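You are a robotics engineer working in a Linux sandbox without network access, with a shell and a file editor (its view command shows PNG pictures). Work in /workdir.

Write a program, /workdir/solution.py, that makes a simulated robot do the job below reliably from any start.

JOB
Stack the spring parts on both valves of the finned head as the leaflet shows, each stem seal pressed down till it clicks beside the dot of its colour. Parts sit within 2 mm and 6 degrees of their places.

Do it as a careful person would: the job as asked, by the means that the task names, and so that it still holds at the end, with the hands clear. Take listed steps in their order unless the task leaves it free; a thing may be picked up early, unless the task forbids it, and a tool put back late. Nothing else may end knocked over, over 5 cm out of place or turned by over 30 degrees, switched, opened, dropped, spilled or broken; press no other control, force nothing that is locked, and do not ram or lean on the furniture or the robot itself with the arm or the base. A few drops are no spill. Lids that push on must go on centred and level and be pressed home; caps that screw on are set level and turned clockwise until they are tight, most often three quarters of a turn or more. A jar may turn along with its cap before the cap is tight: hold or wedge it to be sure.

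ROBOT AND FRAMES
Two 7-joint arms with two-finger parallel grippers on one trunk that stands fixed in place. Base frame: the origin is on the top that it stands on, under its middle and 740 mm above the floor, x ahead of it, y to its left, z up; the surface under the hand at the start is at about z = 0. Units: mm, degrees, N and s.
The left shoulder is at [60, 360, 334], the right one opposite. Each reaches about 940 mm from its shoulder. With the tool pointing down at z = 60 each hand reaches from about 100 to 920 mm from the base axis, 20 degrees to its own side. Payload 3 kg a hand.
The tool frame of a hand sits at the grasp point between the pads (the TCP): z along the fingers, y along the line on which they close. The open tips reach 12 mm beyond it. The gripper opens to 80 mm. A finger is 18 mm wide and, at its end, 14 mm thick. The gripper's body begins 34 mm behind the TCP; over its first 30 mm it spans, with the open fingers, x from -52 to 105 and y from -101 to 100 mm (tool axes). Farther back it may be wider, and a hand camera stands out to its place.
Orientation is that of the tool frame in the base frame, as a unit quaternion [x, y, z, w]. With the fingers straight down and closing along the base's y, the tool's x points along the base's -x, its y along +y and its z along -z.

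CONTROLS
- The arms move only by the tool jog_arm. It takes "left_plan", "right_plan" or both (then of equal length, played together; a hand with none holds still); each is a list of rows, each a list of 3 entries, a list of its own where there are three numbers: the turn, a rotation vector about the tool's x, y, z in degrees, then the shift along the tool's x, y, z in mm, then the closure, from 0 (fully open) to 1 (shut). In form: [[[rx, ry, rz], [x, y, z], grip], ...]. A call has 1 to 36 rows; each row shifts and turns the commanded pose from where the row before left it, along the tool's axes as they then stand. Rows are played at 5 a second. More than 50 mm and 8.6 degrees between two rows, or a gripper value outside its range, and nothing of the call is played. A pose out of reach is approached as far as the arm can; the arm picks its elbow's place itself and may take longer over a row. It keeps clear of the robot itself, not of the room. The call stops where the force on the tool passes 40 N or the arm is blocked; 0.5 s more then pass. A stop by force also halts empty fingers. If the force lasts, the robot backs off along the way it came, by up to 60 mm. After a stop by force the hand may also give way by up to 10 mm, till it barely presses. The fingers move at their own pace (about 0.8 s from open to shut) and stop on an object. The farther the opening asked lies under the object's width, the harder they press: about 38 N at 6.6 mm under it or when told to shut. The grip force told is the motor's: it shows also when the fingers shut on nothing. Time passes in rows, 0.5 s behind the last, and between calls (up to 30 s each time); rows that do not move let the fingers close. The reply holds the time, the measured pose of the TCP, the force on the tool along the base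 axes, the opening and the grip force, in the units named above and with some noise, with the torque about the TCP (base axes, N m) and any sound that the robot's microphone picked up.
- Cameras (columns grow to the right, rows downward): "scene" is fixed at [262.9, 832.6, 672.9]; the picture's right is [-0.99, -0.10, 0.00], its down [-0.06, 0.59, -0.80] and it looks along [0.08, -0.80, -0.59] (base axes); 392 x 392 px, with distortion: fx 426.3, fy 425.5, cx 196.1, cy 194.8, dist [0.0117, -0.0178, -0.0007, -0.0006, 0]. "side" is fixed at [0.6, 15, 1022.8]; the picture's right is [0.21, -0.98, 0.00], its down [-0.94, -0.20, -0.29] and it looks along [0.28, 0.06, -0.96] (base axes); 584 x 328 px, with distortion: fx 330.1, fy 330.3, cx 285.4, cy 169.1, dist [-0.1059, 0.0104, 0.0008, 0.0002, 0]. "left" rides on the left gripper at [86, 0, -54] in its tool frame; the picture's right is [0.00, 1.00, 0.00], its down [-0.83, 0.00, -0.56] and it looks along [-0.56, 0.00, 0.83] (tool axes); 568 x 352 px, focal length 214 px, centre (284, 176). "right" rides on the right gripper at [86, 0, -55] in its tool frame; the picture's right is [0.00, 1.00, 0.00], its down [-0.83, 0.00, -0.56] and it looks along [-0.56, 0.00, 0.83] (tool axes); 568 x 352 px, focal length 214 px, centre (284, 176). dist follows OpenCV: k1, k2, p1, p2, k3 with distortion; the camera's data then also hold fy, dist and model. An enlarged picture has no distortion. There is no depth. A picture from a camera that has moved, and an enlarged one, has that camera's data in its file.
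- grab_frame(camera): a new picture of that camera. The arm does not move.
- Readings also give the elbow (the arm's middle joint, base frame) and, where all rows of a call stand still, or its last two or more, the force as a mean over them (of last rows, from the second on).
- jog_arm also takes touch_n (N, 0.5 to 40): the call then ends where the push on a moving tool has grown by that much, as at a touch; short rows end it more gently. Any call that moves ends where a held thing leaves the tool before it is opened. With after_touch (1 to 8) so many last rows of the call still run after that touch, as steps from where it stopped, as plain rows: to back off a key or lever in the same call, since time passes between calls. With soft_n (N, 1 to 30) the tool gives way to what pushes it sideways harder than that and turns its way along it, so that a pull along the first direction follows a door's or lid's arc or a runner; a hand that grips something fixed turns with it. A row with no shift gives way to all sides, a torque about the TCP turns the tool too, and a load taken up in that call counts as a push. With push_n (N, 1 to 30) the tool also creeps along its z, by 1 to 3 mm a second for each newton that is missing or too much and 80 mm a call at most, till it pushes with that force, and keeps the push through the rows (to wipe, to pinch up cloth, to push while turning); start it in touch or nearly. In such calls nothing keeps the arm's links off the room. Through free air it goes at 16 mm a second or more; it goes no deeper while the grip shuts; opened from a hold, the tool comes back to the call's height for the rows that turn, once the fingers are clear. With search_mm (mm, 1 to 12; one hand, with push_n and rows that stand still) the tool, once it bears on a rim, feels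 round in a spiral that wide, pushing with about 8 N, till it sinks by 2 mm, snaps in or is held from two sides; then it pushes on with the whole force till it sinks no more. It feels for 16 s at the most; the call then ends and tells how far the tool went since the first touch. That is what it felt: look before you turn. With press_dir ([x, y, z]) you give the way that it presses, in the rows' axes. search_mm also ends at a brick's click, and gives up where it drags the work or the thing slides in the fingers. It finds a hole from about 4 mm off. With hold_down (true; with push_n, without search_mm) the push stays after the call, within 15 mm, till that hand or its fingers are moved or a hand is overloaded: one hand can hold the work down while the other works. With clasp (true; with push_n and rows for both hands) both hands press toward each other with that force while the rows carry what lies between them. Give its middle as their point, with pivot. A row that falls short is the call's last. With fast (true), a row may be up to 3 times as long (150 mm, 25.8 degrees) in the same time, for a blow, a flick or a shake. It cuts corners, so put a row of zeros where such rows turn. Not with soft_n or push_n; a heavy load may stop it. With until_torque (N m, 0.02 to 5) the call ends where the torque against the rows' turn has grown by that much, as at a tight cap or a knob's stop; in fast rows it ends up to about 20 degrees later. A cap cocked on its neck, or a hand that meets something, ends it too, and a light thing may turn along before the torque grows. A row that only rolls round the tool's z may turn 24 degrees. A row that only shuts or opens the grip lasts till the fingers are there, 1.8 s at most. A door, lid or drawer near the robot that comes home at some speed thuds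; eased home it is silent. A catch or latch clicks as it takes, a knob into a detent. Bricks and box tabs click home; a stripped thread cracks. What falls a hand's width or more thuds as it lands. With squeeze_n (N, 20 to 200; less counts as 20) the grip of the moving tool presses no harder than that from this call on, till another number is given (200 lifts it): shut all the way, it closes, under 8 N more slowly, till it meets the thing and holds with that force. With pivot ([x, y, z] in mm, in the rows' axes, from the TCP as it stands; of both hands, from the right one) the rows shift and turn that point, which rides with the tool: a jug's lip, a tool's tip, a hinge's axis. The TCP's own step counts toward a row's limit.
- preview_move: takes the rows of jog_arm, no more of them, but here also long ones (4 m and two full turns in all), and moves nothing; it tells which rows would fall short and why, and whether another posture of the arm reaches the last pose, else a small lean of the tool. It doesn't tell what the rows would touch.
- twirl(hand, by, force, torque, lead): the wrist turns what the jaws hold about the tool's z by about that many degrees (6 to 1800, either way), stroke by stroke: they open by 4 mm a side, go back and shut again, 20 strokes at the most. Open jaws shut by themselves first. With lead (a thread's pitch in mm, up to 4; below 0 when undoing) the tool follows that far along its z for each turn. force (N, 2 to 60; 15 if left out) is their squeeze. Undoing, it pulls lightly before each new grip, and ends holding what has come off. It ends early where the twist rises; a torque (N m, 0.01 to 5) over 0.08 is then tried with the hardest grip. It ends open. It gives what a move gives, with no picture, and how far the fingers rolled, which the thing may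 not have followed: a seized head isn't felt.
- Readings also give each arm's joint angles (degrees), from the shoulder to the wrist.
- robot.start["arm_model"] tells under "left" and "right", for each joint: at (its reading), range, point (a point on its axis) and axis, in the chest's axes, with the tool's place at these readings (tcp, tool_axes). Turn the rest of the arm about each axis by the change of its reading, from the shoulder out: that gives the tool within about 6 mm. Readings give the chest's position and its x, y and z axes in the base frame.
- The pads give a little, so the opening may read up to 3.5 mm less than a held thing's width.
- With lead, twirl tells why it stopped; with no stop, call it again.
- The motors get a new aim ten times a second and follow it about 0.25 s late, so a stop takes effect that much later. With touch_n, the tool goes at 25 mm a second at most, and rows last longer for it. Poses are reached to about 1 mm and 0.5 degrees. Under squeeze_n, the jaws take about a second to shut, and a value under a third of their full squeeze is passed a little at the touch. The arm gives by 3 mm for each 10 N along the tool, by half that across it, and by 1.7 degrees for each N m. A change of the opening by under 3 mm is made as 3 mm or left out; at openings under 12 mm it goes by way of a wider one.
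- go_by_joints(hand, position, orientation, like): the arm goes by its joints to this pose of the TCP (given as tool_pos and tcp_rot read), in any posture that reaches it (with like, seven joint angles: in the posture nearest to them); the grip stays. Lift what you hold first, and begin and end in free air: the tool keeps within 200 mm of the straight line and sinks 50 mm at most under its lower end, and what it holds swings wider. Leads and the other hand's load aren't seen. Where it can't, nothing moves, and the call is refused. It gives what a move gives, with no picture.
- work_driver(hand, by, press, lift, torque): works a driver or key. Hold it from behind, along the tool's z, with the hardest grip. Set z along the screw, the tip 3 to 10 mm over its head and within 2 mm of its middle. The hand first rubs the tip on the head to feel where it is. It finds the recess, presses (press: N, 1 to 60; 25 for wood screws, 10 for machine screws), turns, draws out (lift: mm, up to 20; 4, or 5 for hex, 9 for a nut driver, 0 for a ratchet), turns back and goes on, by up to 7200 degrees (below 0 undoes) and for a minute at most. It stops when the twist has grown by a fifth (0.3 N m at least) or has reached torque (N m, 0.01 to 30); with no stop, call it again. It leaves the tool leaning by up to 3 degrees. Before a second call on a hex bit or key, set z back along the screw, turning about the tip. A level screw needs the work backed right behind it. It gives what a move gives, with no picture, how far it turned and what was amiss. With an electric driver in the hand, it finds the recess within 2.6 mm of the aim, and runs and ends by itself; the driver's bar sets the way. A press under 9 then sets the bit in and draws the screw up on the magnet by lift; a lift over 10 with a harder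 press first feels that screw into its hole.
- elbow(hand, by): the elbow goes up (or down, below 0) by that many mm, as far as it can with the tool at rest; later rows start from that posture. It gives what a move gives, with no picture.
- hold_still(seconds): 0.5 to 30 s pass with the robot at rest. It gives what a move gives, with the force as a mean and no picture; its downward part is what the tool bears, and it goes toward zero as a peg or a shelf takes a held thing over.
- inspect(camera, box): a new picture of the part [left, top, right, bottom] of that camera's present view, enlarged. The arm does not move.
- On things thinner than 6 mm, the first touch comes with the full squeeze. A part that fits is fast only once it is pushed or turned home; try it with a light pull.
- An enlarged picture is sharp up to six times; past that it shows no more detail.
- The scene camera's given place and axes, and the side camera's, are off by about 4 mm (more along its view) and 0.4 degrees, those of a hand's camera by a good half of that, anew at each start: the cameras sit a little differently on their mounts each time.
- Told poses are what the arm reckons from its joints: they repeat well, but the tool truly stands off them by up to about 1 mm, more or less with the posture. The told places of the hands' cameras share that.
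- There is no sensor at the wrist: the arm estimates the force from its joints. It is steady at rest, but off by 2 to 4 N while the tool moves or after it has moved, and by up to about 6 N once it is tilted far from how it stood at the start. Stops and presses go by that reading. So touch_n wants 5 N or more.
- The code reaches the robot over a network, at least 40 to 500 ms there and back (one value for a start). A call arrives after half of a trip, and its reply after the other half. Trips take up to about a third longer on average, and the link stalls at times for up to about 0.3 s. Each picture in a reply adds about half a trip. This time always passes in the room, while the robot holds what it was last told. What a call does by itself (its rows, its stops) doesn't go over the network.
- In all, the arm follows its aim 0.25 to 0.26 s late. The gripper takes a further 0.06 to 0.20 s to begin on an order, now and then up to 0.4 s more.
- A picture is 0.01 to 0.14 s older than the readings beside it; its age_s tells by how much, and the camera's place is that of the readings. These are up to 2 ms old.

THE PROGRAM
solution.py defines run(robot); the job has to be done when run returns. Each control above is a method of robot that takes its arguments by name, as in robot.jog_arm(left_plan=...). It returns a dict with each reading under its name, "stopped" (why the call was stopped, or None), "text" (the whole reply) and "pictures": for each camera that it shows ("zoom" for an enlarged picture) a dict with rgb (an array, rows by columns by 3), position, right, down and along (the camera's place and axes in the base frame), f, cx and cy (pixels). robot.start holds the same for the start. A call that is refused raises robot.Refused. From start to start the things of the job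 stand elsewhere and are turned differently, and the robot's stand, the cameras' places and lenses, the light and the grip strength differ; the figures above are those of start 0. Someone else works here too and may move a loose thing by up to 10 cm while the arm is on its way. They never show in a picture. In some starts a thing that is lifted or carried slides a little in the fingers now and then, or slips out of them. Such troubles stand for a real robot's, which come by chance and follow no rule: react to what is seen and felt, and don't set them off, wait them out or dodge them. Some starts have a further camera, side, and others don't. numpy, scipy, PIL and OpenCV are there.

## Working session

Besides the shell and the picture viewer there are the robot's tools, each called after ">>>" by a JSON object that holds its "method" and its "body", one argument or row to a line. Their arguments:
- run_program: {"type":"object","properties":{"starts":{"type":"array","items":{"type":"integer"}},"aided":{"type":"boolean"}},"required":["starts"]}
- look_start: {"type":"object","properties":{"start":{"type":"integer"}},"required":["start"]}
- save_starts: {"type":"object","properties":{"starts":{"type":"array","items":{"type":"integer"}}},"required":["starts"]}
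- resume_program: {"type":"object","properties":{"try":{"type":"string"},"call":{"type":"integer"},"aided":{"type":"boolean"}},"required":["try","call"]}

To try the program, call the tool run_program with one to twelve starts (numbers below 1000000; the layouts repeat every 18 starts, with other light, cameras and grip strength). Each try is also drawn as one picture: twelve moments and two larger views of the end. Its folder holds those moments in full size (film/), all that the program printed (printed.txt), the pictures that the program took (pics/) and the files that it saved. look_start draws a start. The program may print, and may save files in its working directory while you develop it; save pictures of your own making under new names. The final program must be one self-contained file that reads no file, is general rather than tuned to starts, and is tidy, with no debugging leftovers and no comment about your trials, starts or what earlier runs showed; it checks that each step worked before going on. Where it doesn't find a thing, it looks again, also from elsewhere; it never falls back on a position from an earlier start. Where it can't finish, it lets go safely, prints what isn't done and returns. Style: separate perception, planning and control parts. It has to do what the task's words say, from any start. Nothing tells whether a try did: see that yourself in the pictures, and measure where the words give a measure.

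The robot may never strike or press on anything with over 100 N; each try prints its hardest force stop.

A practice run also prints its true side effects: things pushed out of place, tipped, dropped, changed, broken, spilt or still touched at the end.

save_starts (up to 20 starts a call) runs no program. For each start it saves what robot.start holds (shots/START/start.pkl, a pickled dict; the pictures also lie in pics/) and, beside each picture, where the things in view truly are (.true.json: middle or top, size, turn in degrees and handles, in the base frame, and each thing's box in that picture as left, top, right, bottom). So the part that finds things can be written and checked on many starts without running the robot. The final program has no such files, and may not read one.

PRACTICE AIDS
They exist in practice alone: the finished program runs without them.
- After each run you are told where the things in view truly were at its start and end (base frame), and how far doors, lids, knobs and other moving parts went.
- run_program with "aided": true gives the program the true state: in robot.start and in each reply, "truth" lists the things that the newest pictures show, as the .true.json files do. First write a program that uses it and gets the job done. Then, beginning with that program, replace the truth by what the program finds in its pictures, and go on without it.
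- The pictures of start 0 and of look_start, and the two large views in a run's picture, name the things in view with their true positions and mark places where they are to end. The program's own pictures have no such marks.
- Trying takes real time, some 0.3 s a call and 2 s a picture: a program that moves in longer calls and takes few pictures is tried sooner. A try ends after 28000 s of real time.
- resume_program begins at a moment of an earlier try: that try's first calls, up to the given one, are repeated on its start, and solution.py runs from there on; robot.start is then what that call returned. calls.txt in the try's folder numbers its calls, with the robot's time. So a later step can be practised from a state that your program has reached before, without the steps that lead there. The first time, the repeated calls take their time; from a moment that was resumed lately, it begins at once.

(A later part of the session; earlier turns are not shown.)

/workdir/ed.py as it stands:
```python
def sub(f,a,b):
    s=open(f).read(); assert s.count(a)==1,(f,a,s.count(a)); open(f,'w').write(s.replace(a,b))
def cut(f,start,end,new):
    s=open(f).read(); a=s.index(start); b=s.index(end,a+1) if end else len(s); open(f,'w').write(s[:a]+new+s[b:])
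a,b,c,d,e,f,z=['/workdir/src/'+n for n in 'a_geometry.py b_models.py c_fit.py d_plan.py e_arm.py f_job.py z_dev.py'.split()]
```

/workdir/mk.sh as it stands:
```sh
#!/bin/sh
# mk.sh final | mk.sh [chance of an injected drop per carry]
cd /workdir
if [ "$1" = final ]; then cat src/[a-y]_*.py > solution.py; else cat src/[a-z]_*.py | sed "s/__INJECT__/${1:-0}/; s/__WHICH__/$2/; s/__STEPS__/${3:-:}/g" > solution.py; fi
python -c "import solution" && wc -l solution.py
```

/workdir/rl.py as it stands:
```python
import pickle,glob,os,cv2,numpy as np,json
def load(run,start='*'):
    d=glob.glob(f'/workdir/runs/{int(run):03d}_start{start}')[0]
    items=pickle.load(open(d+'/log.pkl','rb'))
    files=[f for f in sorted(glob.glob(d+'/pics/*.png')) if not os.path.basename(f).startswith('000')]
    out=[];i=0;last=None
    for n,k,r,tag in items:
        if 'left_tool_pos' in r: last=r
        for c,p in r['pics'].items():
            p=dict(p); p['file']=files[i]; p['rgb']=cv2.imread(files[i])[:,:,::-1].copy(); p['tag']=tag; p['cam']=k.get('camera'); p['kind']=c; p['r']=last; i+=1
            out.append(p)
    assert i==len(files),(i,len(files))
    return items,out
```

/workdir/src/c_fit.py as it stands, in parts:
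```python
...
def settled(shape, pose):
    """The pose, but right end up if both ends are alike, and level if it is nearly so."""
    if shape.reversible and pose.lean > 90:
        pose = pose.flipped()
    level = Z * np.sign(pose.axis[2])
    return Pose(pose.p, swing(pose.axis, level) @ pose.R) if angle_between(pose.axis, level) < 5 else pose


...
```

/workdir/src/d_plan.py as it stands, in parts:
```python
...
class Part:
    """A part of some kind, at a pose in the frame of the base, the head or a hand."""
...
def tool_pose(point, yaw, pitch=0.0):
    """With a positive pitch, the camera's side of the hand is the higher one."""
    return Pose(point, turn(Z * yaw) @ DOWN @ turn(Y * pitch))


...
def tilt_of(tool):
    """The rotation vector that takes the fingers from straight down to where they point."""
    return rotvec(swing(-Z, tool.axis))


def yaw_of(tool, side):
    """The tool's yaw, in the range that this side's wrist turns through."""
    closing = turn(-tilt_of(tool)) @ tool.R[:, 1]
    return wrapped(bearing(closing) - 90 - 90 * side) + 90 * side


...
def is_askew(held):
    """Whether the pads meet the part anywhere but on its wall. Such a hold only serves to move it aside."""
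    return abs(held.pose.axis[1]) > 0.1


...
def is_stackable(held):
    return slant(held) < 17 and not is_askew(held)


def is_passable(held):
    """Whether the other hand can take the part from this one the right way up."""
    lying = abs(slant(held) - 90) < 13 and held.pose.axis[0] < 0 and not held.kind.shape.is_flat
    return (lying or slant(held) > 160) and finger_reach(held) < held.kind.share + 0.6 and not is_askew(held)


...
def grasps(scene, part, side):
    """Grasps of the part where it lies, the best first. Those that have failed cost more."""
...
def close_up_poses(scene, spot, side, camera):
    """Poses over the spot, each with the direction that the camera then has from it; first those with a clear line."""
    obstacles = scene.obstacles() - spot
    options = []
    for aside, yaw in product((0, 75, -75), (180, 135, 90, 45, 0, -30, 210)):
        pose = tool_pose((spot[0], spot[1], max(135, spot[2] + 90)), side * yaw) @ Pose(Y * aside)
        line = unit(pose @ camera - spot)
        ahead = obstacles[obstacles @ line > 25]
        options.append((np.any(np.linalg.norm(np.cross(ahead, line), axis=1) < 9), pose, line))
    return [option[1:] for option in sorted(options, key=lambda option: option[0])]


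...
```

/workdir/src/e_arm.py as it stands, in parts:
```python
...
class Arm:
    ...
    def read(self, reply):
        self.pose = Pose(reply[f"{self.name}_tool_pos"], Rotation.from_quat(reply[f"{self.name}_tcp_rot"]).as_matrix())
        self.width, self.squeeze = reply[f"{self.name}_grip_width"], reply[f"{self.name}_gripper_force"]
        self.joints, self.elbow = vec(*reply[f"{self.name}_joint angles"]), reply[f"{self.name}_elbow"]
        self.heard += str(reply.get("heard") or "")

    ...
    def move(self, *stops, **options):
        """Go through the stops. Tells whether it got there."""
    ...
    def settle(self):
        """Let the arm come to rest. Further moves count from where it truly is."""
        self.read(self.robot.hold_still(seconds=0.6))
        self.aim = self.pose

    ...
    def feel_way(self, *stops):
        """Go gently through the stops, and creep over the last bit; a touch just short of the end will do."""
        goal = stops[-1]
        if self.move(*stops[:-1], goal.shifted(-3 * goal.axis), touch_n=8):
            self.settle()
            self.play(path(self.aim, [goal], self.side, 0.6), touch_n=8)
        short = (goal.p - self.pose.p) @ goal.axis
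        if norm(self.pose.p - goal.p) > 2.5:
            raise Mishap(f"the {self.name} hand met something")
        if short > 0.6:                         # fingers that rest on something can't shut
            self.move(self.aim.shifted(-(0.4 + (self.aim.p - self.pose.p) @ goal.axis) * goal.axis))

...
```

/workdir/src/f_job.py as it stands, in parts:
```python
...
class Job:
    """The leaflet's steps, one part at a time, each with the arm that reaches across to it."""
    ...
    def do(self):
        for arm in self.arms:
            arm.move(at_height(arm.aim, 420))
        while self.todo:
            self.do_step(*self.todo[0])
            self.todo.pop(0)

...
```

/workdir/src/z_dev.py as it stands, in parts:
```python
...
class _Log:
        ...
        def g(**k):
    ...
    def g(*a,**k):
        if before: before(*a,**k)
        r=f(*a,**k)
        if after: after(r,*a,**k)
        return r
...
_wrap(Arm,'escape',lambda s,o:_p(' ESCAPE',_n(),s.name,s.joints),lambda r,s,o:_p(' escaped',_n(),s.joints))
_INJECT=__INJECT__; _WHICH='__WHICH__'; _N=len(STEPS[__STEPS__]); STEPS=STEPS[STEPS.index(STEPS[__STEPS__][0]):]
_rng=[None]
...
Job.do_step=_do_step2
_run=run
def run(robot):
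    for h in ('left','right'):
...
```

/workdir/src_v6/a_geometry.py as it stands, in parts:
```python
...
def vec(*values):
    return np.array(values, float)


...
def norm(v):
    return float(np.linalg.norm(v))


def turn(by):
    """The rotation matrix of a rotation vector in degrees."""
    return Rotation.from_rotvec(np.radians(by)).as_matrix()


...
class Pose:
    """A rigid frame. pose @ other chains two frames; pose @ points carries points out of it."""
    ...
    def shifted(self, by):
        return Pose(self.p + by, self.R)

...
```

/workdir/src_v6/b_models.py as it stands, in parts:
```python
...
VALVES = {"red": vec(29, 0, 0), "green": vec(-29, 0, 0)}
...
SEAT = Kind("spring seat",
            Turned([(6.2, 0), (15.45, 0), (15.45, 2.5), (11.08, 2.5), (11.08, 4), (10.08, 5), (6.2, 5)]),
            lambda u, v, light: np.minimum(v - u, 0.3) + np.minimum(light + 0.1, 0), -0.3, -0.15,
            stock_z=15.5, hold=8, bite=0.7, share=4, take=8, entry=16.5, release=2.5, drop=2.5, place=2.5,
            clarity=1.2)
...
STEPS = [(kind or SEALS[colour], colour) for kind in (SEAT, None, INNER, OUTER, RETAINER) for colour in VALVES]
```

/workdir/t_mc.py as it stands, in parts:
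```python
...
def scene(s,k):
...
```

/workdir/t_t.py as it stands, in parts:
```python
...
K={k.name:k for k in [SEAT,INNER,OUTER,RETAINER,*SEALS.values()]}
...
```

View /workdir/runs/054_start153/film.png

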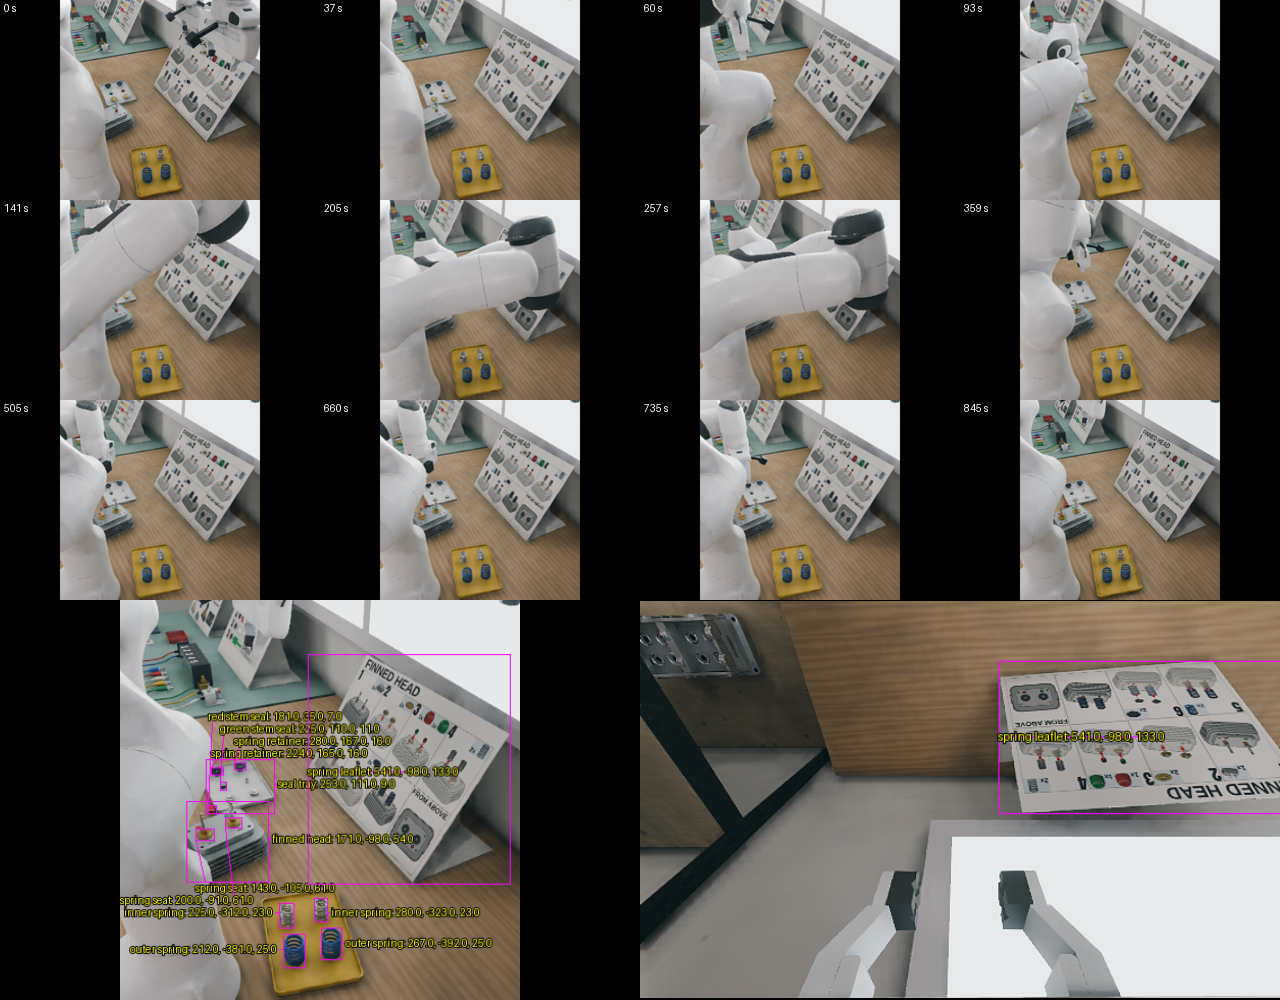

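```bash
cd /workdir && python - <<'E'
from ed import *
sub(e,'''        """Go gently through the stops, and creep over the last bit; a touch just short of the end will do."""
        goal = stops[-1]
        if self.move(*stops[:-1], goal.shifted(-3 * goal.axis), touch_n=8):
            self.settle()
''','''        """Go gently through the stops, and creep over the last bit; a touch just short of the end will do.

        The force is only an estimate, so a touch on the way has to be felt twice.
        """
        goal = stops[-1]
        if all(self.move(stop, touch_n=8) or self.move(stop, touch_n=8)
               for stop in (*stops[:-1], goal.shifted(-3 * goal.axis))):
            self.settle()
''')
sub(d,'''    for aside, yaw in product((0, 75, -75), (180, 135, 90, 45, 0, -30, 210)):
        pose = tool_pose((spot[0], spot[1], max(135, spot[2] + 90)), side * yaw) @ Pose(Y * aside)
''','''    for back, aside, yaw in product((0, 70), (0, 75, -75), (180, 135, 90, 45, 0, -30, 210)):
        pose = tool_pose((spot[0], spot[1], max(135, spot[2] + 90)), side * yaw) @ Pose((back, aside, 0))
''')
sub(z,'''_run=run
''','''_init0=Job.__init__
def _init1(s,r):
    _init0(s,r); scene=s.scene
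    def on(k,*cs): scene.stacked+=[Part(STEPS0[k][0],Pose(VALVES[c]+STEPS0[k][0].place*Z)) for c in cs]
    def lost(k,*p): scene.handled[STEPS0[k][0]]=vec(*p)
    __SETUP__
Job.__init__=_init1
_run=run
''')
sub(z,"_INJECT=__INJECT__;","STEPS0=STEPS; _INJECT=__INJECT__;")
sub('mk.sh','s/__STEPS__/${3:-:}/g','s/__STEPS__/${3:-:}/g; s/__SETUP__/${4:-pass}/')
E
./mk.sh 0 "" "2:3" "on(0,'red','green'); lost(2,180,34,7)"; sed -n 455,458p runs/054_start153/calls.txt; sed -n 199,203p runs/054_start144/calls.txt
```

```text
2079 solution.py
455 561.6 s jog_arm
456 561.6 s preview_move
457 566.4 s jog_arm
458 567.6 s hold_still
199 253.6 s jog_arm
200 253.7 s preview_move
201 259.5 s jog_arm
202 260.6 s hold_still
203 260.7 s preview_move
```

>>> {"method": "resume_program", "body": {
  "try": "054_start153",
  "call": 458
}}

```text
start 153: the program ran to its end; ended at 571 s after 5 calls; force stops 0; side effects: none; picture: runs/055_start153/film.png
truly, at the start (base frame, mm): finned head middle [171.0, -98.0, 54.0], turned -166.0 degrees; spring seat middle [222.0, 55.0, 16.0], turned -90.0 degrees; inner spring middle [225.0, -312.0, 23.0], turned -101.0 degrees; outer spring middle [212.0, -381.0, 25.0], turned -101.0 degrees; spring retainer middle [222.0, 165.0, 16.0], turned -90.0 degrees; spring seat middle [278.0, 55.0, 16.0], turned -90.0 degrees; inner spring middle [280.0, -323.0, 23.0], turned -101.0 degrees; outer spring middle [267.0, -392.0, 25.0], turned -101.0 degrees; spring retainer middle [278.0, 165.0, 16.0], turned -90.0 degrees; green stem seal middle [222.0, 110.0, 11.0], turned -90.0 degrees; red stem seal middle [278.0, 110.0, 11.0], turned -90.0 degrees; spring leaflet middle [541.0, -98.0, 133.0], turned -86.0 degrees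; spring tray middle [246.0, -352.0, 8.0], turned -101.0 degrees; seal tray middle [250.0, 110.0, 9.0], turned -90.0 degrees
truly, at the end (base frame, mm): finned head middle [171.0, -98.0, 54.0], turned -166.0 degrees; spring seat middle [143.0, -105.0, 61.0], turned -14.0 degrees; inner spring middle [225.0, -312.0, 23.0], turned -101.0 degrees; outer spring middle [212.0, -381.0, 25.0], turned -101.0 degrees; spring retainer middle [224.0, 166.0, 16.0], turned -89.0 degrees; spring seat middle [200.0, -91.0, 61.0], turned -76.0 degrees; inner spring middle [280.0, -323.0, 23.0], turned -101.0 degrees; outer spring middle [267.0, -392.0, 25.0], turned -101.0 degrees; spring retainer middle [280.0, 167.0, 16.0], turned -89.0 degrees; green stem seal middle [225.0, 111.0, 11.0], turned -89.0 degrees; red stem seal middle [181.0, 35.0, 7.0], turned 27.0 degrees; spring leaflet middle [541.0, -98.0, 133.0], turned -86.0 degrees; seal tray middle [253.0, 111.0, 9.0], turned -89.0 degrees
CRASH ~~~~~~~~~~~~~^^
  File "solution.py", line 898, in obstacles
    + [part.points for part in self.parts(but)])
                               ~~~~~~~~~~^^^^^
  File "solution.py", line 887, in parts
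    return [part for part in self.loose if part is not but] + [part.carried(self.head) for part in self.stacked]
                                                               ~~~~~~~~~~~~^^^^^^^^^^^
  File "solution.py", line 868, in carried
    return Part(self.kind, frame @ self.pose)
                           ~~~~~~^~~~~~~~~~~
TypeError: unsupported operand type(s) for @: 'NoneType' and 'Pose'
```

```bash
cd /workdir && ./mk.sh 0 "" "2:3" "scene.head=Pose((171,-98,58),turn(Z*-166)); on(0,'red','green'); lost(2,180,34,7)"
```

```text
2079 solution.py
```

>>> {"method": "resume_program", "body": {
  "try": "054_start153",
  "call": 458
}}

```text
start 153: the program ran to its end; ended at 1130 s after 442 calls; force stops 0; side effects: none; picture: runs/056_start153/film.png
truly, at the start (base frame, mm): finned head middle [171.0, -98.0, 54.0], turned -166.0 degrees; spring seat middle [222.0, 55.0, 16.0], turned -90.0 degrees; inner spring middle [225.0, -312.0, 23.0], turned -101.0 degrees; outer spring middle [212.0, -381.0, 25.0], turned -101.0 degrees; spring retainer middle [222.0, 165.0, 16.0], turned -90.0 degrees; spring seat middle [278.0, 55.0, 16.0], turned -90.0 degrees; inner spring middle [280.0, -323.0, 23.0], turned -101.0 degrees; outer spring middle [267.0, -392.0, 25.0], turned -101.0 degrees; spring retainer middle [278.0, 165.0, 16.0], turned -90.0 degrees; green stem seal middle [222.0, 110.0, 11.0], turned -90.0 degrees; red stem seal middle [278.0, 110.0, 11.0], turned -90.0 degrees; spring leaflet middle [541.0, -98.0, 133.0], turned -86.0 degrees; spring tray middle [246.0, -352.0, 8.0], turned -101.0 degrees; seal tray middle [250.0, 110.0, 9.0], turned -90.0 degrees
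truly, at the end (base frame, mm): finned head middle [171.0, -98.0, 54.0], turned -166.0 degrees; spring seat middle [143.0, -105.0, 61.0], turned -14.0 degrees; inner spring middle [225.0, -312.0, 23.0], turned -101.0 degrees; outer spring middle [212.0, -381.0, 25.0], turned -101.0 degrees; spring retainer middle [229.0, 164.0, 16.0], turned -85.0 degrees; spring seat middle [200.0, -91.0, 61.0], turned -76.0 degrees; inner spring middle [280.0, -323.0, 23.0], turned -101.0 degrees; outer spring middle [267.0, -392.0, 25.0], turned -101.0 degrees; spring retainer middle [285.0, 169.0, 16.0], turned -85.0 degrees; green stem seal middle [234.0, 109.0, 11.0], turned -86.0 degrees; red stem seal middle [194.0, 46.0, 8.0], turned 38.0 degrees; seal tray middle [262.0, 112.0, 9.0], turned -85.0 degrees; spring leaflet middle [541.0, -98.0, 133.0], turned -86.0 degrees
Looking again: the fingers missed the red stem seal
Looking again: the fingers missed the red stem seal
Looking again: the fingers missed the red stem seal
Looking again: the fingers missed the red stem seal
Looking again: the fingers missed the red stem seal
Looking again: no hand can get at the red stem seal
Looking again: no hand can get at the red stem seal
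Looking again: no hand can get at the red stem seal
Looking again: the fingers missed the red stem seal
Looking again: the fingers missed the red stem seal
Looking again: the fingers missed the red stem seal
Looking again: the red stem seal slipped out of the fingers
Giving up: the red stem seal can't be brought home. Not done: red stem seal by the red dot, green stem seal by the green dot, inner spring by the red dot, inner spring by the green dot, outer spring by the red dot, outer spring by the green dot, spring retainer by the red dot, spring retainer by the green dot
```

```bash
cd /workdir && cat runs/056_start153/trace.txt | grep -v "tray s\|head OK\|fit \(outer\|inner\|spring ret\|green\)\|survey\|examine" | cut -c1-170 | head -70; sed -n 150,257p src/b_models.py
```

```text
STEP red stem seal red #2 t [570.2]
   calibration [ 1.73  1.32 -4.06] [0.23 0.04 0.06] 0.09
   calibration [ 0.24 -1.97 -3.2 ] [0.19 0.19 0.17] 0.11
   #96 PIN red stem seal OK s 0.49 t 1.02 [180.17  35.23   8.21] lean 115.2 px 5.4
 grasp #100 right [174.57  32.    20.51] yaw 30 tilt 32 open 16 inhand [-12.   0.   7.] slant 135 bite 0.0 ASKEW
   #101 fit red stem seal OK s 0.49 t 1.05 [179.98  34.41   8.23] lean 114.9 px 8.5
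!! MISHAP #108 the fingers missed the red stem seal
   #127 PIN red stem seal OK s 0.45 t 1.03 [181.48  35.18   7.46] lean 115.6 px 5.4
 grasp #131 right [175.88  31.94  19.75] yaw 30 tilt 32 open 16 inhand [-12.   0.   7.] slant 138 bite 0.0 ASKEW
   #132 fit red stem seal OK s 0.45 t 1.05 [181.61  34.98   7.46] lean 115.4 px 8.5
!! MISHAP #139 the fingers missed the red stem seal
   #158 PIN red stem seal OK s 0.52 t 1.02 [183.35  37.48   8.18] lean 113.5 px 5.4
 grasp #162 right [175.34  32.85  16.01] yaw 30 tilt 32 open 16 inhand [-12.     0.     1.74] slant 138 bite 0.0 ASKEW
   #163 fit red stem seal OK s 0.56 t 1.08 [182.98  37.45   8.19] lean 113.8 px 8.7
!! MISHAP #170 the fingers missed the red stem seal
   #189 PIN red stem seal OK s 0.50 t 1.03 [183.99  38.6    8.04] lean 113.3 px 5.4
 grasp #193 right [176.05  34.02  16.01] yaw 30 tilt 32 open 15 inhand [-12.    0.    1.9] slant 142 bite 0.0 ASKEW
   #194 fit red stem seal OK s 0.55 t 1.03 [183.44  38.7    8.04] lean 113.6 px 8.8
    #199 right {} [175.4, 33.9, 14.9] F [-1.5, 0.9, 1.3] w 10.1 0.0  the held thing left the tool; the commanded pose is now the 
!! MISHAP #201 the fingers missed the red stem seal
   #220 PIN red stem seal OK s 0.50 t 1.00 [186.    42.81   8.05] lean 114.4 px 5.3
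 grasp #224 right [178.06  38.22  16.01] yaw 30 tilt 32 open 15 inhand [-12.     0.     1.89] slant 143 bite 0.0 ASKEW
   #225 fit red stem seal OK s 0.55 t 0.99 [185.32  42.64   8.03] lean 113.9 px 8.7
!! MISHAP #232 the fingers missed the red stem seal
   #251 PIN red stem seal OK s 0.51 t 1.04 [186.49  44.18   8.21] lean 115.5 px 5.4
!! MISHAP #251 no hand can get at the red stem seal
   #277 PIN red stem seal OK s 0.49 t 1.01 [186.62  44.24   7.73] lean 115.3 px 5.4
!! MISHAP #277 no hand can get at the red stem seal
   #303 PIN red stem seal OK s 0.51 t 1.00 [186.4   44.29   7.62] lean 115.4 px 5.4
!! MISHAP #303 no hand can get at the red stem seal
   #329 PIN red stem seal OK s 0.53 t 0.98 [186.32  43.83   7.57] lean 111.9 px 5.4
 grasp #333 right [179.29  39.77  18.84] yaw 30 tilt 24 open 16 inhand [-12.   0.   7.] slant 131 bite 0.0 ASKEW
   #334 fit red stem seal OK s 0.55 t 1.04 [186.17  44.02   7.54] lean 111.8 px 8.5
!! MISHAP #341 the fingers missed the red stem seal
   #360 PIN red stem seal OK s 0.47 t 0.95 [189.17  46.38   7.67] lean 113.2 px 5.4
 grasp #364 right [176.58  49.75  14.17] yaw -15 tilt 8 open 15 inhand [-12.     0.     8.25] slant 110 bite 0.0 ASKEW
   #365 fit red stem seal OK s 0.52 t 0.97 [188.51  46.47   7.67] lean 113.4 px 8.9
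!! MISHAP #372 the fingers missed the red stem seal
   #391 PIN red stem seal OK s 0.48 t 0.95 [191.85  45.15   9.11] lean 113.5 px 5.5
 grasp #395 right [188.21  44.17  22.48] yaw 15 tilt 44 open 14 inhand [-12.   0.   7.] slant 154 bite 0.0 ASKEW
   #396 fit red stem seal OK s 0.48 t 0.97 [191.4   45.39   9.12] lean 112.7 px 8.5
!! MISHAP #403 the fingers missed the red stem seal
   #422 PIN red stem seal OK s 0.47 t 0.93 [192.7   45.75   8.19] lean 113.1 px 5.4
 grasp #426 right [189.06  44.77  21.57] yaw 15 tilt 44 open 14 inhand [-12.   0.   7.] slant 155 bite 0.0 ASKEW
   #427 fit red stem seal OK s 0.51 t 0.87 [192.27  46.13   8.22] lean 113.0 px 8.5
    shut #433 9.0 1.7
!! MISHAP #436 the red stem seal slipped out of the fingers
!! MISHAP #436 the red stem seal can't be brought home
END real 581 s cpu 110 s #440


class Head(Shape):
    """The finned head: origin amid the deck, x from the green valve to the red one."""

    radius, height = 34.0, 100.0
    holes = [vec(x, y, -0.35) for x in (-48, 48) for y in (-27, 27)]

    def inside(self, q):
        r, z = np.hypot(np.abs(q[..., 0]) - VALVES["red"][0], q[..., 1]), q[..., 2]
        return (z > 0) & (z < STEM_TOP + 1) & (r < np.where(z < 15, 7, 4.5))

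    def edges(self, eye, up):
        return joined([circle(5.3, dot, 48) for dot in DOTS.values()]
                      + [circle(2.97, hole, 20) for hole in self.holes])


HEAD = Head()
HEAD_BODY = Boxes([((-x, x), (-y, y), (-DECK_Z, top)) for x, y, top in ((75, 45, -15), (60, 60, -15), (55, 36, -4))])


@dataclass(frozen=True, eq=False)
class Kind:
    """A kind of part. Heights are those of its middle."""
    name: str
    shape: object
    tint: object        # how well a colour (red over green, green over blue, lightness) suits it
    least_tint: float   # what that has to be where such a part is expected
    sure_tint: float    # and where it isn't
    stock_z: float      # its height in its tray
    hold: float         # how far over its middle the TCP grips it
    bite: float         # the least length of its wall that the pads need
    share: float        # how far up from its middle the fingers may reach when they pass it on
    take: float         # how far over its middle the other hand's TCP then grips it
    entry: float        # its height over the deck when it comes to the first close fit
    release: float      # its height over the deck when the fingers let it go
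    drop: float         # how far short of that they may let it go
    place: float        # its height over the deck when it is in place
    slack: float = 1.8  # how much higher than that it may seem to be
    clarity: float = 1  # how well its edges show
    soft: bool = False  # it squashes in a firm grip, unless there is a peg in it


def seal_kind(colour, tint):
    section = [(6.1, 0), (7.47, 0), (7.47, 8.5), (7, 9.9), (6.2, 11.2), (5.75, 12), (3.55, 12), (3.55, 7), (6.1, 7)]
    return Kind(f"{colour} stem seal", Turned(section), tint, 0.25, 0.35, stock_z=11, hold=8, bite=3.5, share=-1.2,
                take=11.6, entry=48, release=13, drop=8, place=13, soft=True)


SEAT = Kind("spring seat",
            Turned([(6.2, 0), (15.45, 0), (15.45, 2.5), (11.08, 2.5), (11.08, 4), (10.08, 5), (6.2, 5)]),
            lambda u, v, light: np.minimum(v - u, 0.3) + np.minimum(light + 0.1, 0), -0.3, -0.15,
            stock_z=15.5, hold=8, bite=0.7, share=4, take=8, entry=16.5, release=2.5, drop=2.5, place=2.5,
            clarity=1.2)
SEALS = {"red": seal_kind("red", lambda u, v, light: u - np.abs(v)),
         "green": seal_kind("green", lambda u, v, light: -u + np.minimum(v, 0))}
INNER = Kind("inner spring", Coil(11, 35, 9.67, 1.0, 7.0, 32.15, 0.9, 1.47, shiny=True),
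             lambda u, v, light: 0.5 - np.abs(u) - np.abs(v), 0.15, 0.25,
             stock_z=22.5, hold=10, bite=8, share=-4, take=13, entry=36.5, release=22.5, drop=4, place=22.5,
             slack=4.5, clarity=0.8)
OUTER = Kind("outer spring", Coil(15, 40, 13.09, 1.73, 5.6, 37.3, 1.08, 3.4),
             lambda u, v, light: np.minimum(-v, 0.1 - u), 0.2, 0.25,
             stock_z=25, hold=12, bite=8, share=-4, take=13, entry=60, release=22.5, drop=4, place=22.5)
RETAINER = Kind("spring retainer",
                Turned([(3.8, 1), (4.7, 0), (6.7, 0), (8, 1.3), (8, 4), (10, 4), (11.1, 4.8), (11.1, 6),
                        (14.43, 6), (14.43, 8.5), (14.05, 9), (5.13, 9)]),
                lambda u, v, light: -0.5 * light - np.abs(u + 0.1) - np.abs(v + 0.05), -0.33, 0.05,
                stock_z=15.5, hold=10, bite=1.2, share=7, take=10, entry=53.5, release=45.5, drop=2.5, place=41)


class Tray(Shape):
    """A tray: origin under its middle, x along it. Rows of two pegs hold the parts."""

    HALF, RIM, FLOOR = vec(90, 65), 10.0, 5.0
    radius, height = 0.0, 0.0

    def __init__(self, *rows):
        """Each row is its x, its kinds, and the radius and the top of each step of its pegs."""
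        self.slots = [(vec(x, y, 0), kinds) for x, kinds, _ in rows for y in (-28, 28)]
        self.steps = [(vec(x, y, top), radius) for x, _, steps in rows for y in (-28, 28) for radius, top in steps]

    def inside(self, q):
        return np.zeros(q.shape[:-1], bool)

    def outline(self, inset, corner):
        """Points and tangents along the rim's top, that far in from its outside, but for the corners."""
        curves = []
        for (along, across), side in product(((0, 1), (1, 0)), (-1, 1)):
            t, tangent = np.arange(corner - self.HALF[along], self.HALF[along] - corner + 1, 2.5), np.eye(3)[along]
            points = t[:, None] * tangent + side * (self.HALF[across] - inset) * np.eye(3)[across] + self.RIM * Z
            curves.append((points, np.tile(tangent, (len(t), 1))))
        return joined(curves)

    def edges(self, eye, up):
        return joined([self.outline(0, 12), self.outline(3, 12)] + [circle(r, top, 20) for top, r in self.steps])

    def points(self):
        """Points on all that stands out of its floor."""
        return np.concatenate([self.outline(0, 3)[0], self.outline(3, 3)[0]]
                              + [circle(r, top, 16)[0] for top, r in self.steps])


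TRAYS = [Tray((-55, [SEAT], [(10, 13), (5.7, 18)]), (0, list(SEALS.values()), [(5.3, 10), (3, 17)]),
              (55, [RETAINER], [(7.5, 11), (3, 18)])),
         Tray((-35, [INNER], [(7.6, 15)]), (35, [OUTER], [(10.3, 15)]))]

STEPS = [(kind or SEALS[colour], colour) for kind in (SEAT, None, INNER, OUTER, RETAINER) for colour in VALVES]
```

```bash
cd /workdir && cat t_mc.py; nproc
```

```text
from dev import *
import time,sys
from multiprocessing import Pool
K={k.name:k for k,_ in STEPS}
def scene(s,k):
    L=layout(s); sc=Scene(); g=lambda n:[t for t in L if t['name']==n]
    if not all(g(n) for n in ('finned head','seal tray','spring tray','spring leaflet')): return None
    t=g('finned head')[0]; sc.head=Pose((*t['centre'][:2],58),turn(Z*t['yaw']))
    t=g('spring leaflet')[0]; R=turn(Z*(t['yaw']+90)); sc.leaflet=Pose(vec(*t['centre'][:2],0)-R@X*95,R)
    for tr,nm,f in ((TRAYS[0],'seal tray',180),(TRAYS[1],'spring tray',0)):
        t=g(nm)[0]; sc.trays[tr]=Pose((*t['centre'][:2],0),turn(Z*(t['yaw']+f)))
    order=[kk for kk,_ in STEPS]; mine=[]
    for tr,P in sc.trays.items():
        for j,(slot,ks) in enumerate(tr.slots):
            kk=ks[j%len(ks)]; p=Part(kk,Pose(P@(slot+Z*kk.stock_z)))
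            if kk is k and not mine: mine.append(p)
            elif order.index(kk)>=order.index(k): sc.loose.append(p)
    return sc,mine[0].pose.p
def one(i):
    rng=np.random.default_rng(i); k=[SEAT,SEALS['red'],INNER,OUTER,RETAINER][i%5]
    while True:
        x=scene(int(rng.integers(18)),k)
        if not x: continue
        sc,p0=x; sh=k.shape
        p=p0+(sc.head.p-p0)*rng.uniform(0,1.1)+rng.normal(0,30,3)
        lean=rng.choice([0,0,180] if sh.is_flat else [0,90,90,90] if sh.reversible else [0,180,90,113])
        R=turn(Z*rng.uniform(0,360))@turn(Y*lean); p[2]=0
        part=Part(k,Pose(p,R)); gr=sc.ground(part.points)
        if np.ptp(gr)>0: continue
        low=(part.pose@np.concatenate([circle(r,z*Z,16)[0] for r,z in sh.section]) if hasattr(sh,'section') else part.points)[:,2].min()
        part=Part(k,Pose(p+Z*(gr[0]-low),R)); q=part.pose.inv()@np.concatenate([sc.obstacles(),sc.tray_points(),sc.head@slab(75,60,22,[-56])])
        if np.any((np.hypot(q[:,0],q[:,1])<sh.radius+1)&(np.abs(q[:,2])<sh.height/2+1)): continue
        h=sc.head.inv()@part.pose.p
        if abs(h[0])<75 and abs(h[1])<60: continue
        tp=sc.tray_points()
        if np.linalg.norm((tp-part.pose.p)[:,:2],axis=1).min()<min(sh.radius,sh.height/2 if lean%180 else 99): continue
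        break
    sc.loose.append(part); t=time.time(); g=grasps(sc,part,1) or grasps(sc,part,-1)
    hh=g and g[0].held
    return i,k.name[-8:],lean,'tray' if gr[0] else 'table',h[:2].round(),'NONE' if not g else 'ASKEW' if is_askew(hh) else 'stack' if is_stackable(hh) else 'pass' if is_passable(hh) else 'down%d'%resting_slant(hh),round(time.time()-t)
if __name__=='__main__':
    import collections
    with Pool(2) as p: R=p.map(one,range(int(sys.argv[1])))
    for k,v in sorted(collections.Counter((r[1],int(r[2]),r[5]) for r in R).items()): print(*k,v,end=' | ')
    print()
    for r in R:
        if r[5]=='NONE': print(*r)
2
```

```bash
cd /workdir && cat dev.py | head -20; python - <<'E'
s=open('/workdir/t_mc.py').read()
s=s.replace("        if abs(h[0])<75 and abs(h[1])<60: continue\n","        if abs(h[0])<75 and abs(h[1])<60 or abs(h[0])>150 or abs(h[1])>135: continue\n")
a=s.index("    sc.loose.append(part); t=time"); 
s=s[:a]+'''    sc.loose.append(part); out=[]
    for rolls in ((0,),(0,12,-12)):
        ROLLS[:]=rolls; t=time.time(); g=grasps(sc,part,1)
        hh=g and g[0].held
        out+=['NONE' if not g else ('EDGE' if abs(hh.pose.p[0])>9 else 'askew') if is_askew(hh) else 'stack' if is_stackable(hh) else 'pass' if is_passable(hh) else 'down',len(g),round(time.time()-t,1)]
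    return (i,k.name[-8:],lean,'tray' if gr[0] else 'table',h[:2].round(),*out)
ROLLS=[0]
_ga=grip_attitudes
def ga(pose,side):
    for R in _ga(pose,side):
        for roll in ROLLS: yield R@turn(X*roll)
grasps.__globals__['grip_attitudes']=ga
if __name__=='__main__':
    import collections
    with Pool(2) as p: R=p.map(one,range(int(sys.argv[1])))
    print(collections.Counter((r[5],r[8]) for r in R))
    print(np.mean([r[7] for r in R]),np.mean([r[10] for r in R]),max(r[10] for r in R))
    for r in R:
        if r[5] in('NONE','EDGE') or r[5]!=r[8]: print(*r)
'''
open('/workdir/t_mc2.py','w').write(s)
E
timeout 570 python t_mc2.py 100
```

```text
import glob,os
_src=''.join(open(f).read() for f in sorted(glob.glob('/workdir/src/[a-y]_*.py')))
exec(compile(_src,'/workdir/_all.py','exec'))
open('/workdir/_all.py','w').write(_src)
import rl,mont
np.set_printoptions(suppress=True,precision=2,linewidth=200)
def corr(m): return Pose(m[:3],turn(m[3:6]))
def overlay(view,items,k=1,crop=None):
    im=cv2.resize(view.rgb[:,:,::-1].clip(0,255).astype(np.uint8),None,fx=k,fy=k,interpolation=cv2.INTER_CUBIC)
    for shape,pose in items:
        _,uv,_=visible_edges(shape,pose,view)
        for u in uv: cv2.circle(im,tuple(np.rint(((u+.5)*k-.5)*16).astype(int)),12,(255,0,255),-1,cv2.LINE_AA,4)
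    if crop is not None:
        c=(view.project(items[0][1].p)*k).astype(int); r=int(crop*view.f/view.depth(items[0][1].p)*k)
        im=cv2.copyMakeBorder(im,r,r,r,r,0)[c[1]:c[1]+2*r,c[0]:c[0]+2*r]
        im=cv2.resize(im,(400,400),interpolation=cv2.INTER_AREA)
    return im
import json
def layout(s):
    th={}
Counter({('pass', 'pass'): 28, ('stack', 'stack'): 26, ('askew', 'askew'): 12, ('down', 'down'): 12, ('NONE', 'NONE'): 11, ('down', 'pass'): 4, ('askew', 'pass'): 3, ('askew', 'down'): 2, ('EDGE', 'EDGE'): 1, ('EDGE', 'down'): 1})
2.7710000000000004 4.777 8.6
2 r spring 90 table [-132.   38.] askew 20 2.3 pass 58 5.6
5 ing seat 0 table [100.  -4.] NONE 0 2.0 NONE 0 3.5
14 retainer 180 table [ -1. -82.] NONE 0 1.7 NONE 0 3.0
17 r spring 90 table [-94.  52.] down 28 1.5 pass 51 4.3
25 ing seat 0 table [-40. -77.] NONE 0 2.2 NONE 0 3.9
32 r spring 90 table [-111.   20.] askew 6 3.7 down 8 7.0
35 ing seat 0 table [ 95. -19.] NONE 0 2.2 NONE 0 3.6
38 r spring 90 table [-84. -86.] down 37 2.2 pass 98 5.1
40 ing seat 0 table [ 5. 81.] NONE 0 2.4 NONE 0 3.8
49 retainer 180 table [112.  13.] NONE 0 2.2 NONE 0 3.5
54 retainer 180 table [ 98. -24.] NONE 0 1.8 NONE 0 3.2
55 ing seat 0 table [ 99. -20.] NONE 0 2.2 NONE 0 3.7
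56 tem seal 90 tray [120.  37.] EDGE 6 1.6 EDGE 17 3.9
61 tem seal 90 table [88. -2.] NONE 0 1.1 NONE 0 2.5
65 ing seat 0 table [18. 84.] NONE 0 2.6 NONE 0 3.9
67 r spring 90 table [ 70. 105.] down 62 1.9 pass 170 5.2
69 retainer 180 table [102. -40.] NONE 0 1.9 NONE 0 3.3
73 r spring 90 table [ 20. 125.] askew 58 2.5 pass 181 5.2
76 tem seal 113 table [23. 96.] askew 16 1.9 down 44 4.0
81 tem seal 113 tray [ -93. -107.] EDGE 6 1.7 down 21 3.8
93 r spring 90 table [-60.  97.] askew 29 1.7 pass 80 4.0
97 r spring 90 table [106. 117.] down 32 1.7 pass 81 3.6
```

```bash
cd /workdir && cat > t_roll.py <<'E'
from t_mc2 import *
import pickle
for run,s,call in (('054_start153',9,388),('054_start153',9,448),('050_start14',14,286)):
    F=[f for f in pickle.load(open(f'runs/{run}/fits.pkl','rb')) if f[0]==call][0]
    k=K[F[1]]; sc,_=scene(s,k)
    sc.loose=[p for p in sc.loose if p.kind is not SEAT]
    part=Part(k,settled(k.shape,Pose(F[2],F[3]))); sc.loose.append(part)
    print(run,part.pose.p,part.pose.axis)
    for side in (1,-1):
      for rolls in ((0,),(0,12,-12),(0,12,-12,24,-24)):
        ROLLS[:]=rolls; g=grasps(sc,part,side)
        print('  ',side,rolls,len(g),[('%.0f'%yaw_of(x.tool,side),'%.0f'%norm(tilt_of(x.tool)),x.held.pose.p.round().tolist(),'A'*bool(is_askew(x.held))) for x in g[:4]])
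E
python t_roll.py
```

```text
Traceback (most recent call last):
  File "/workdir/t_roll.py", line 5, in <module>
    k=K[F[1]]; sc,_=scene(s,k)
               ^^^^
TypeError: cannot unpack non-iterable NoneType object
```

```bash
cd /workdir && cat mk.sh && ./mk.sh && wc -l solution.py src/*.py && ls runs | tail -20
```

```text
#!/bin/sh
# mk.sh final | mk.sh [chance of an injected drop per carry]
cd /workdir
if [ "$1" = final ]; then cat src/[a-y]_*.py > solution.py; else cat src/[a-z]_*.py | sed "s/__INJECT__/${1:-0}/; s/__WHICH__/$2/; s/__STEPS__/${3:-:}/g; s/__SETUP__/${4:-pass}/" > solution.py; fi
python -c "import solution" && wc -l solution.py
2079 solution.py
  2079 solution.py
   108 src/a_geometry.py
   257 src/b_models.py
   458 src/c_fit.py
   456 src/d_plan.py
   242 src/e_arm.py
   439 src/f_job.py
   119 src/z_dev.py
  4158 total
050_start16
050_start5
050_start7
050_start9
051_start0
051_start4
052_start9
053_start9
054_start137
054_start138
054_start139
054_start140
054_start141
054_start142
054_start143
054_start144
054_start145
054_start153
055_start153
056_start153
```

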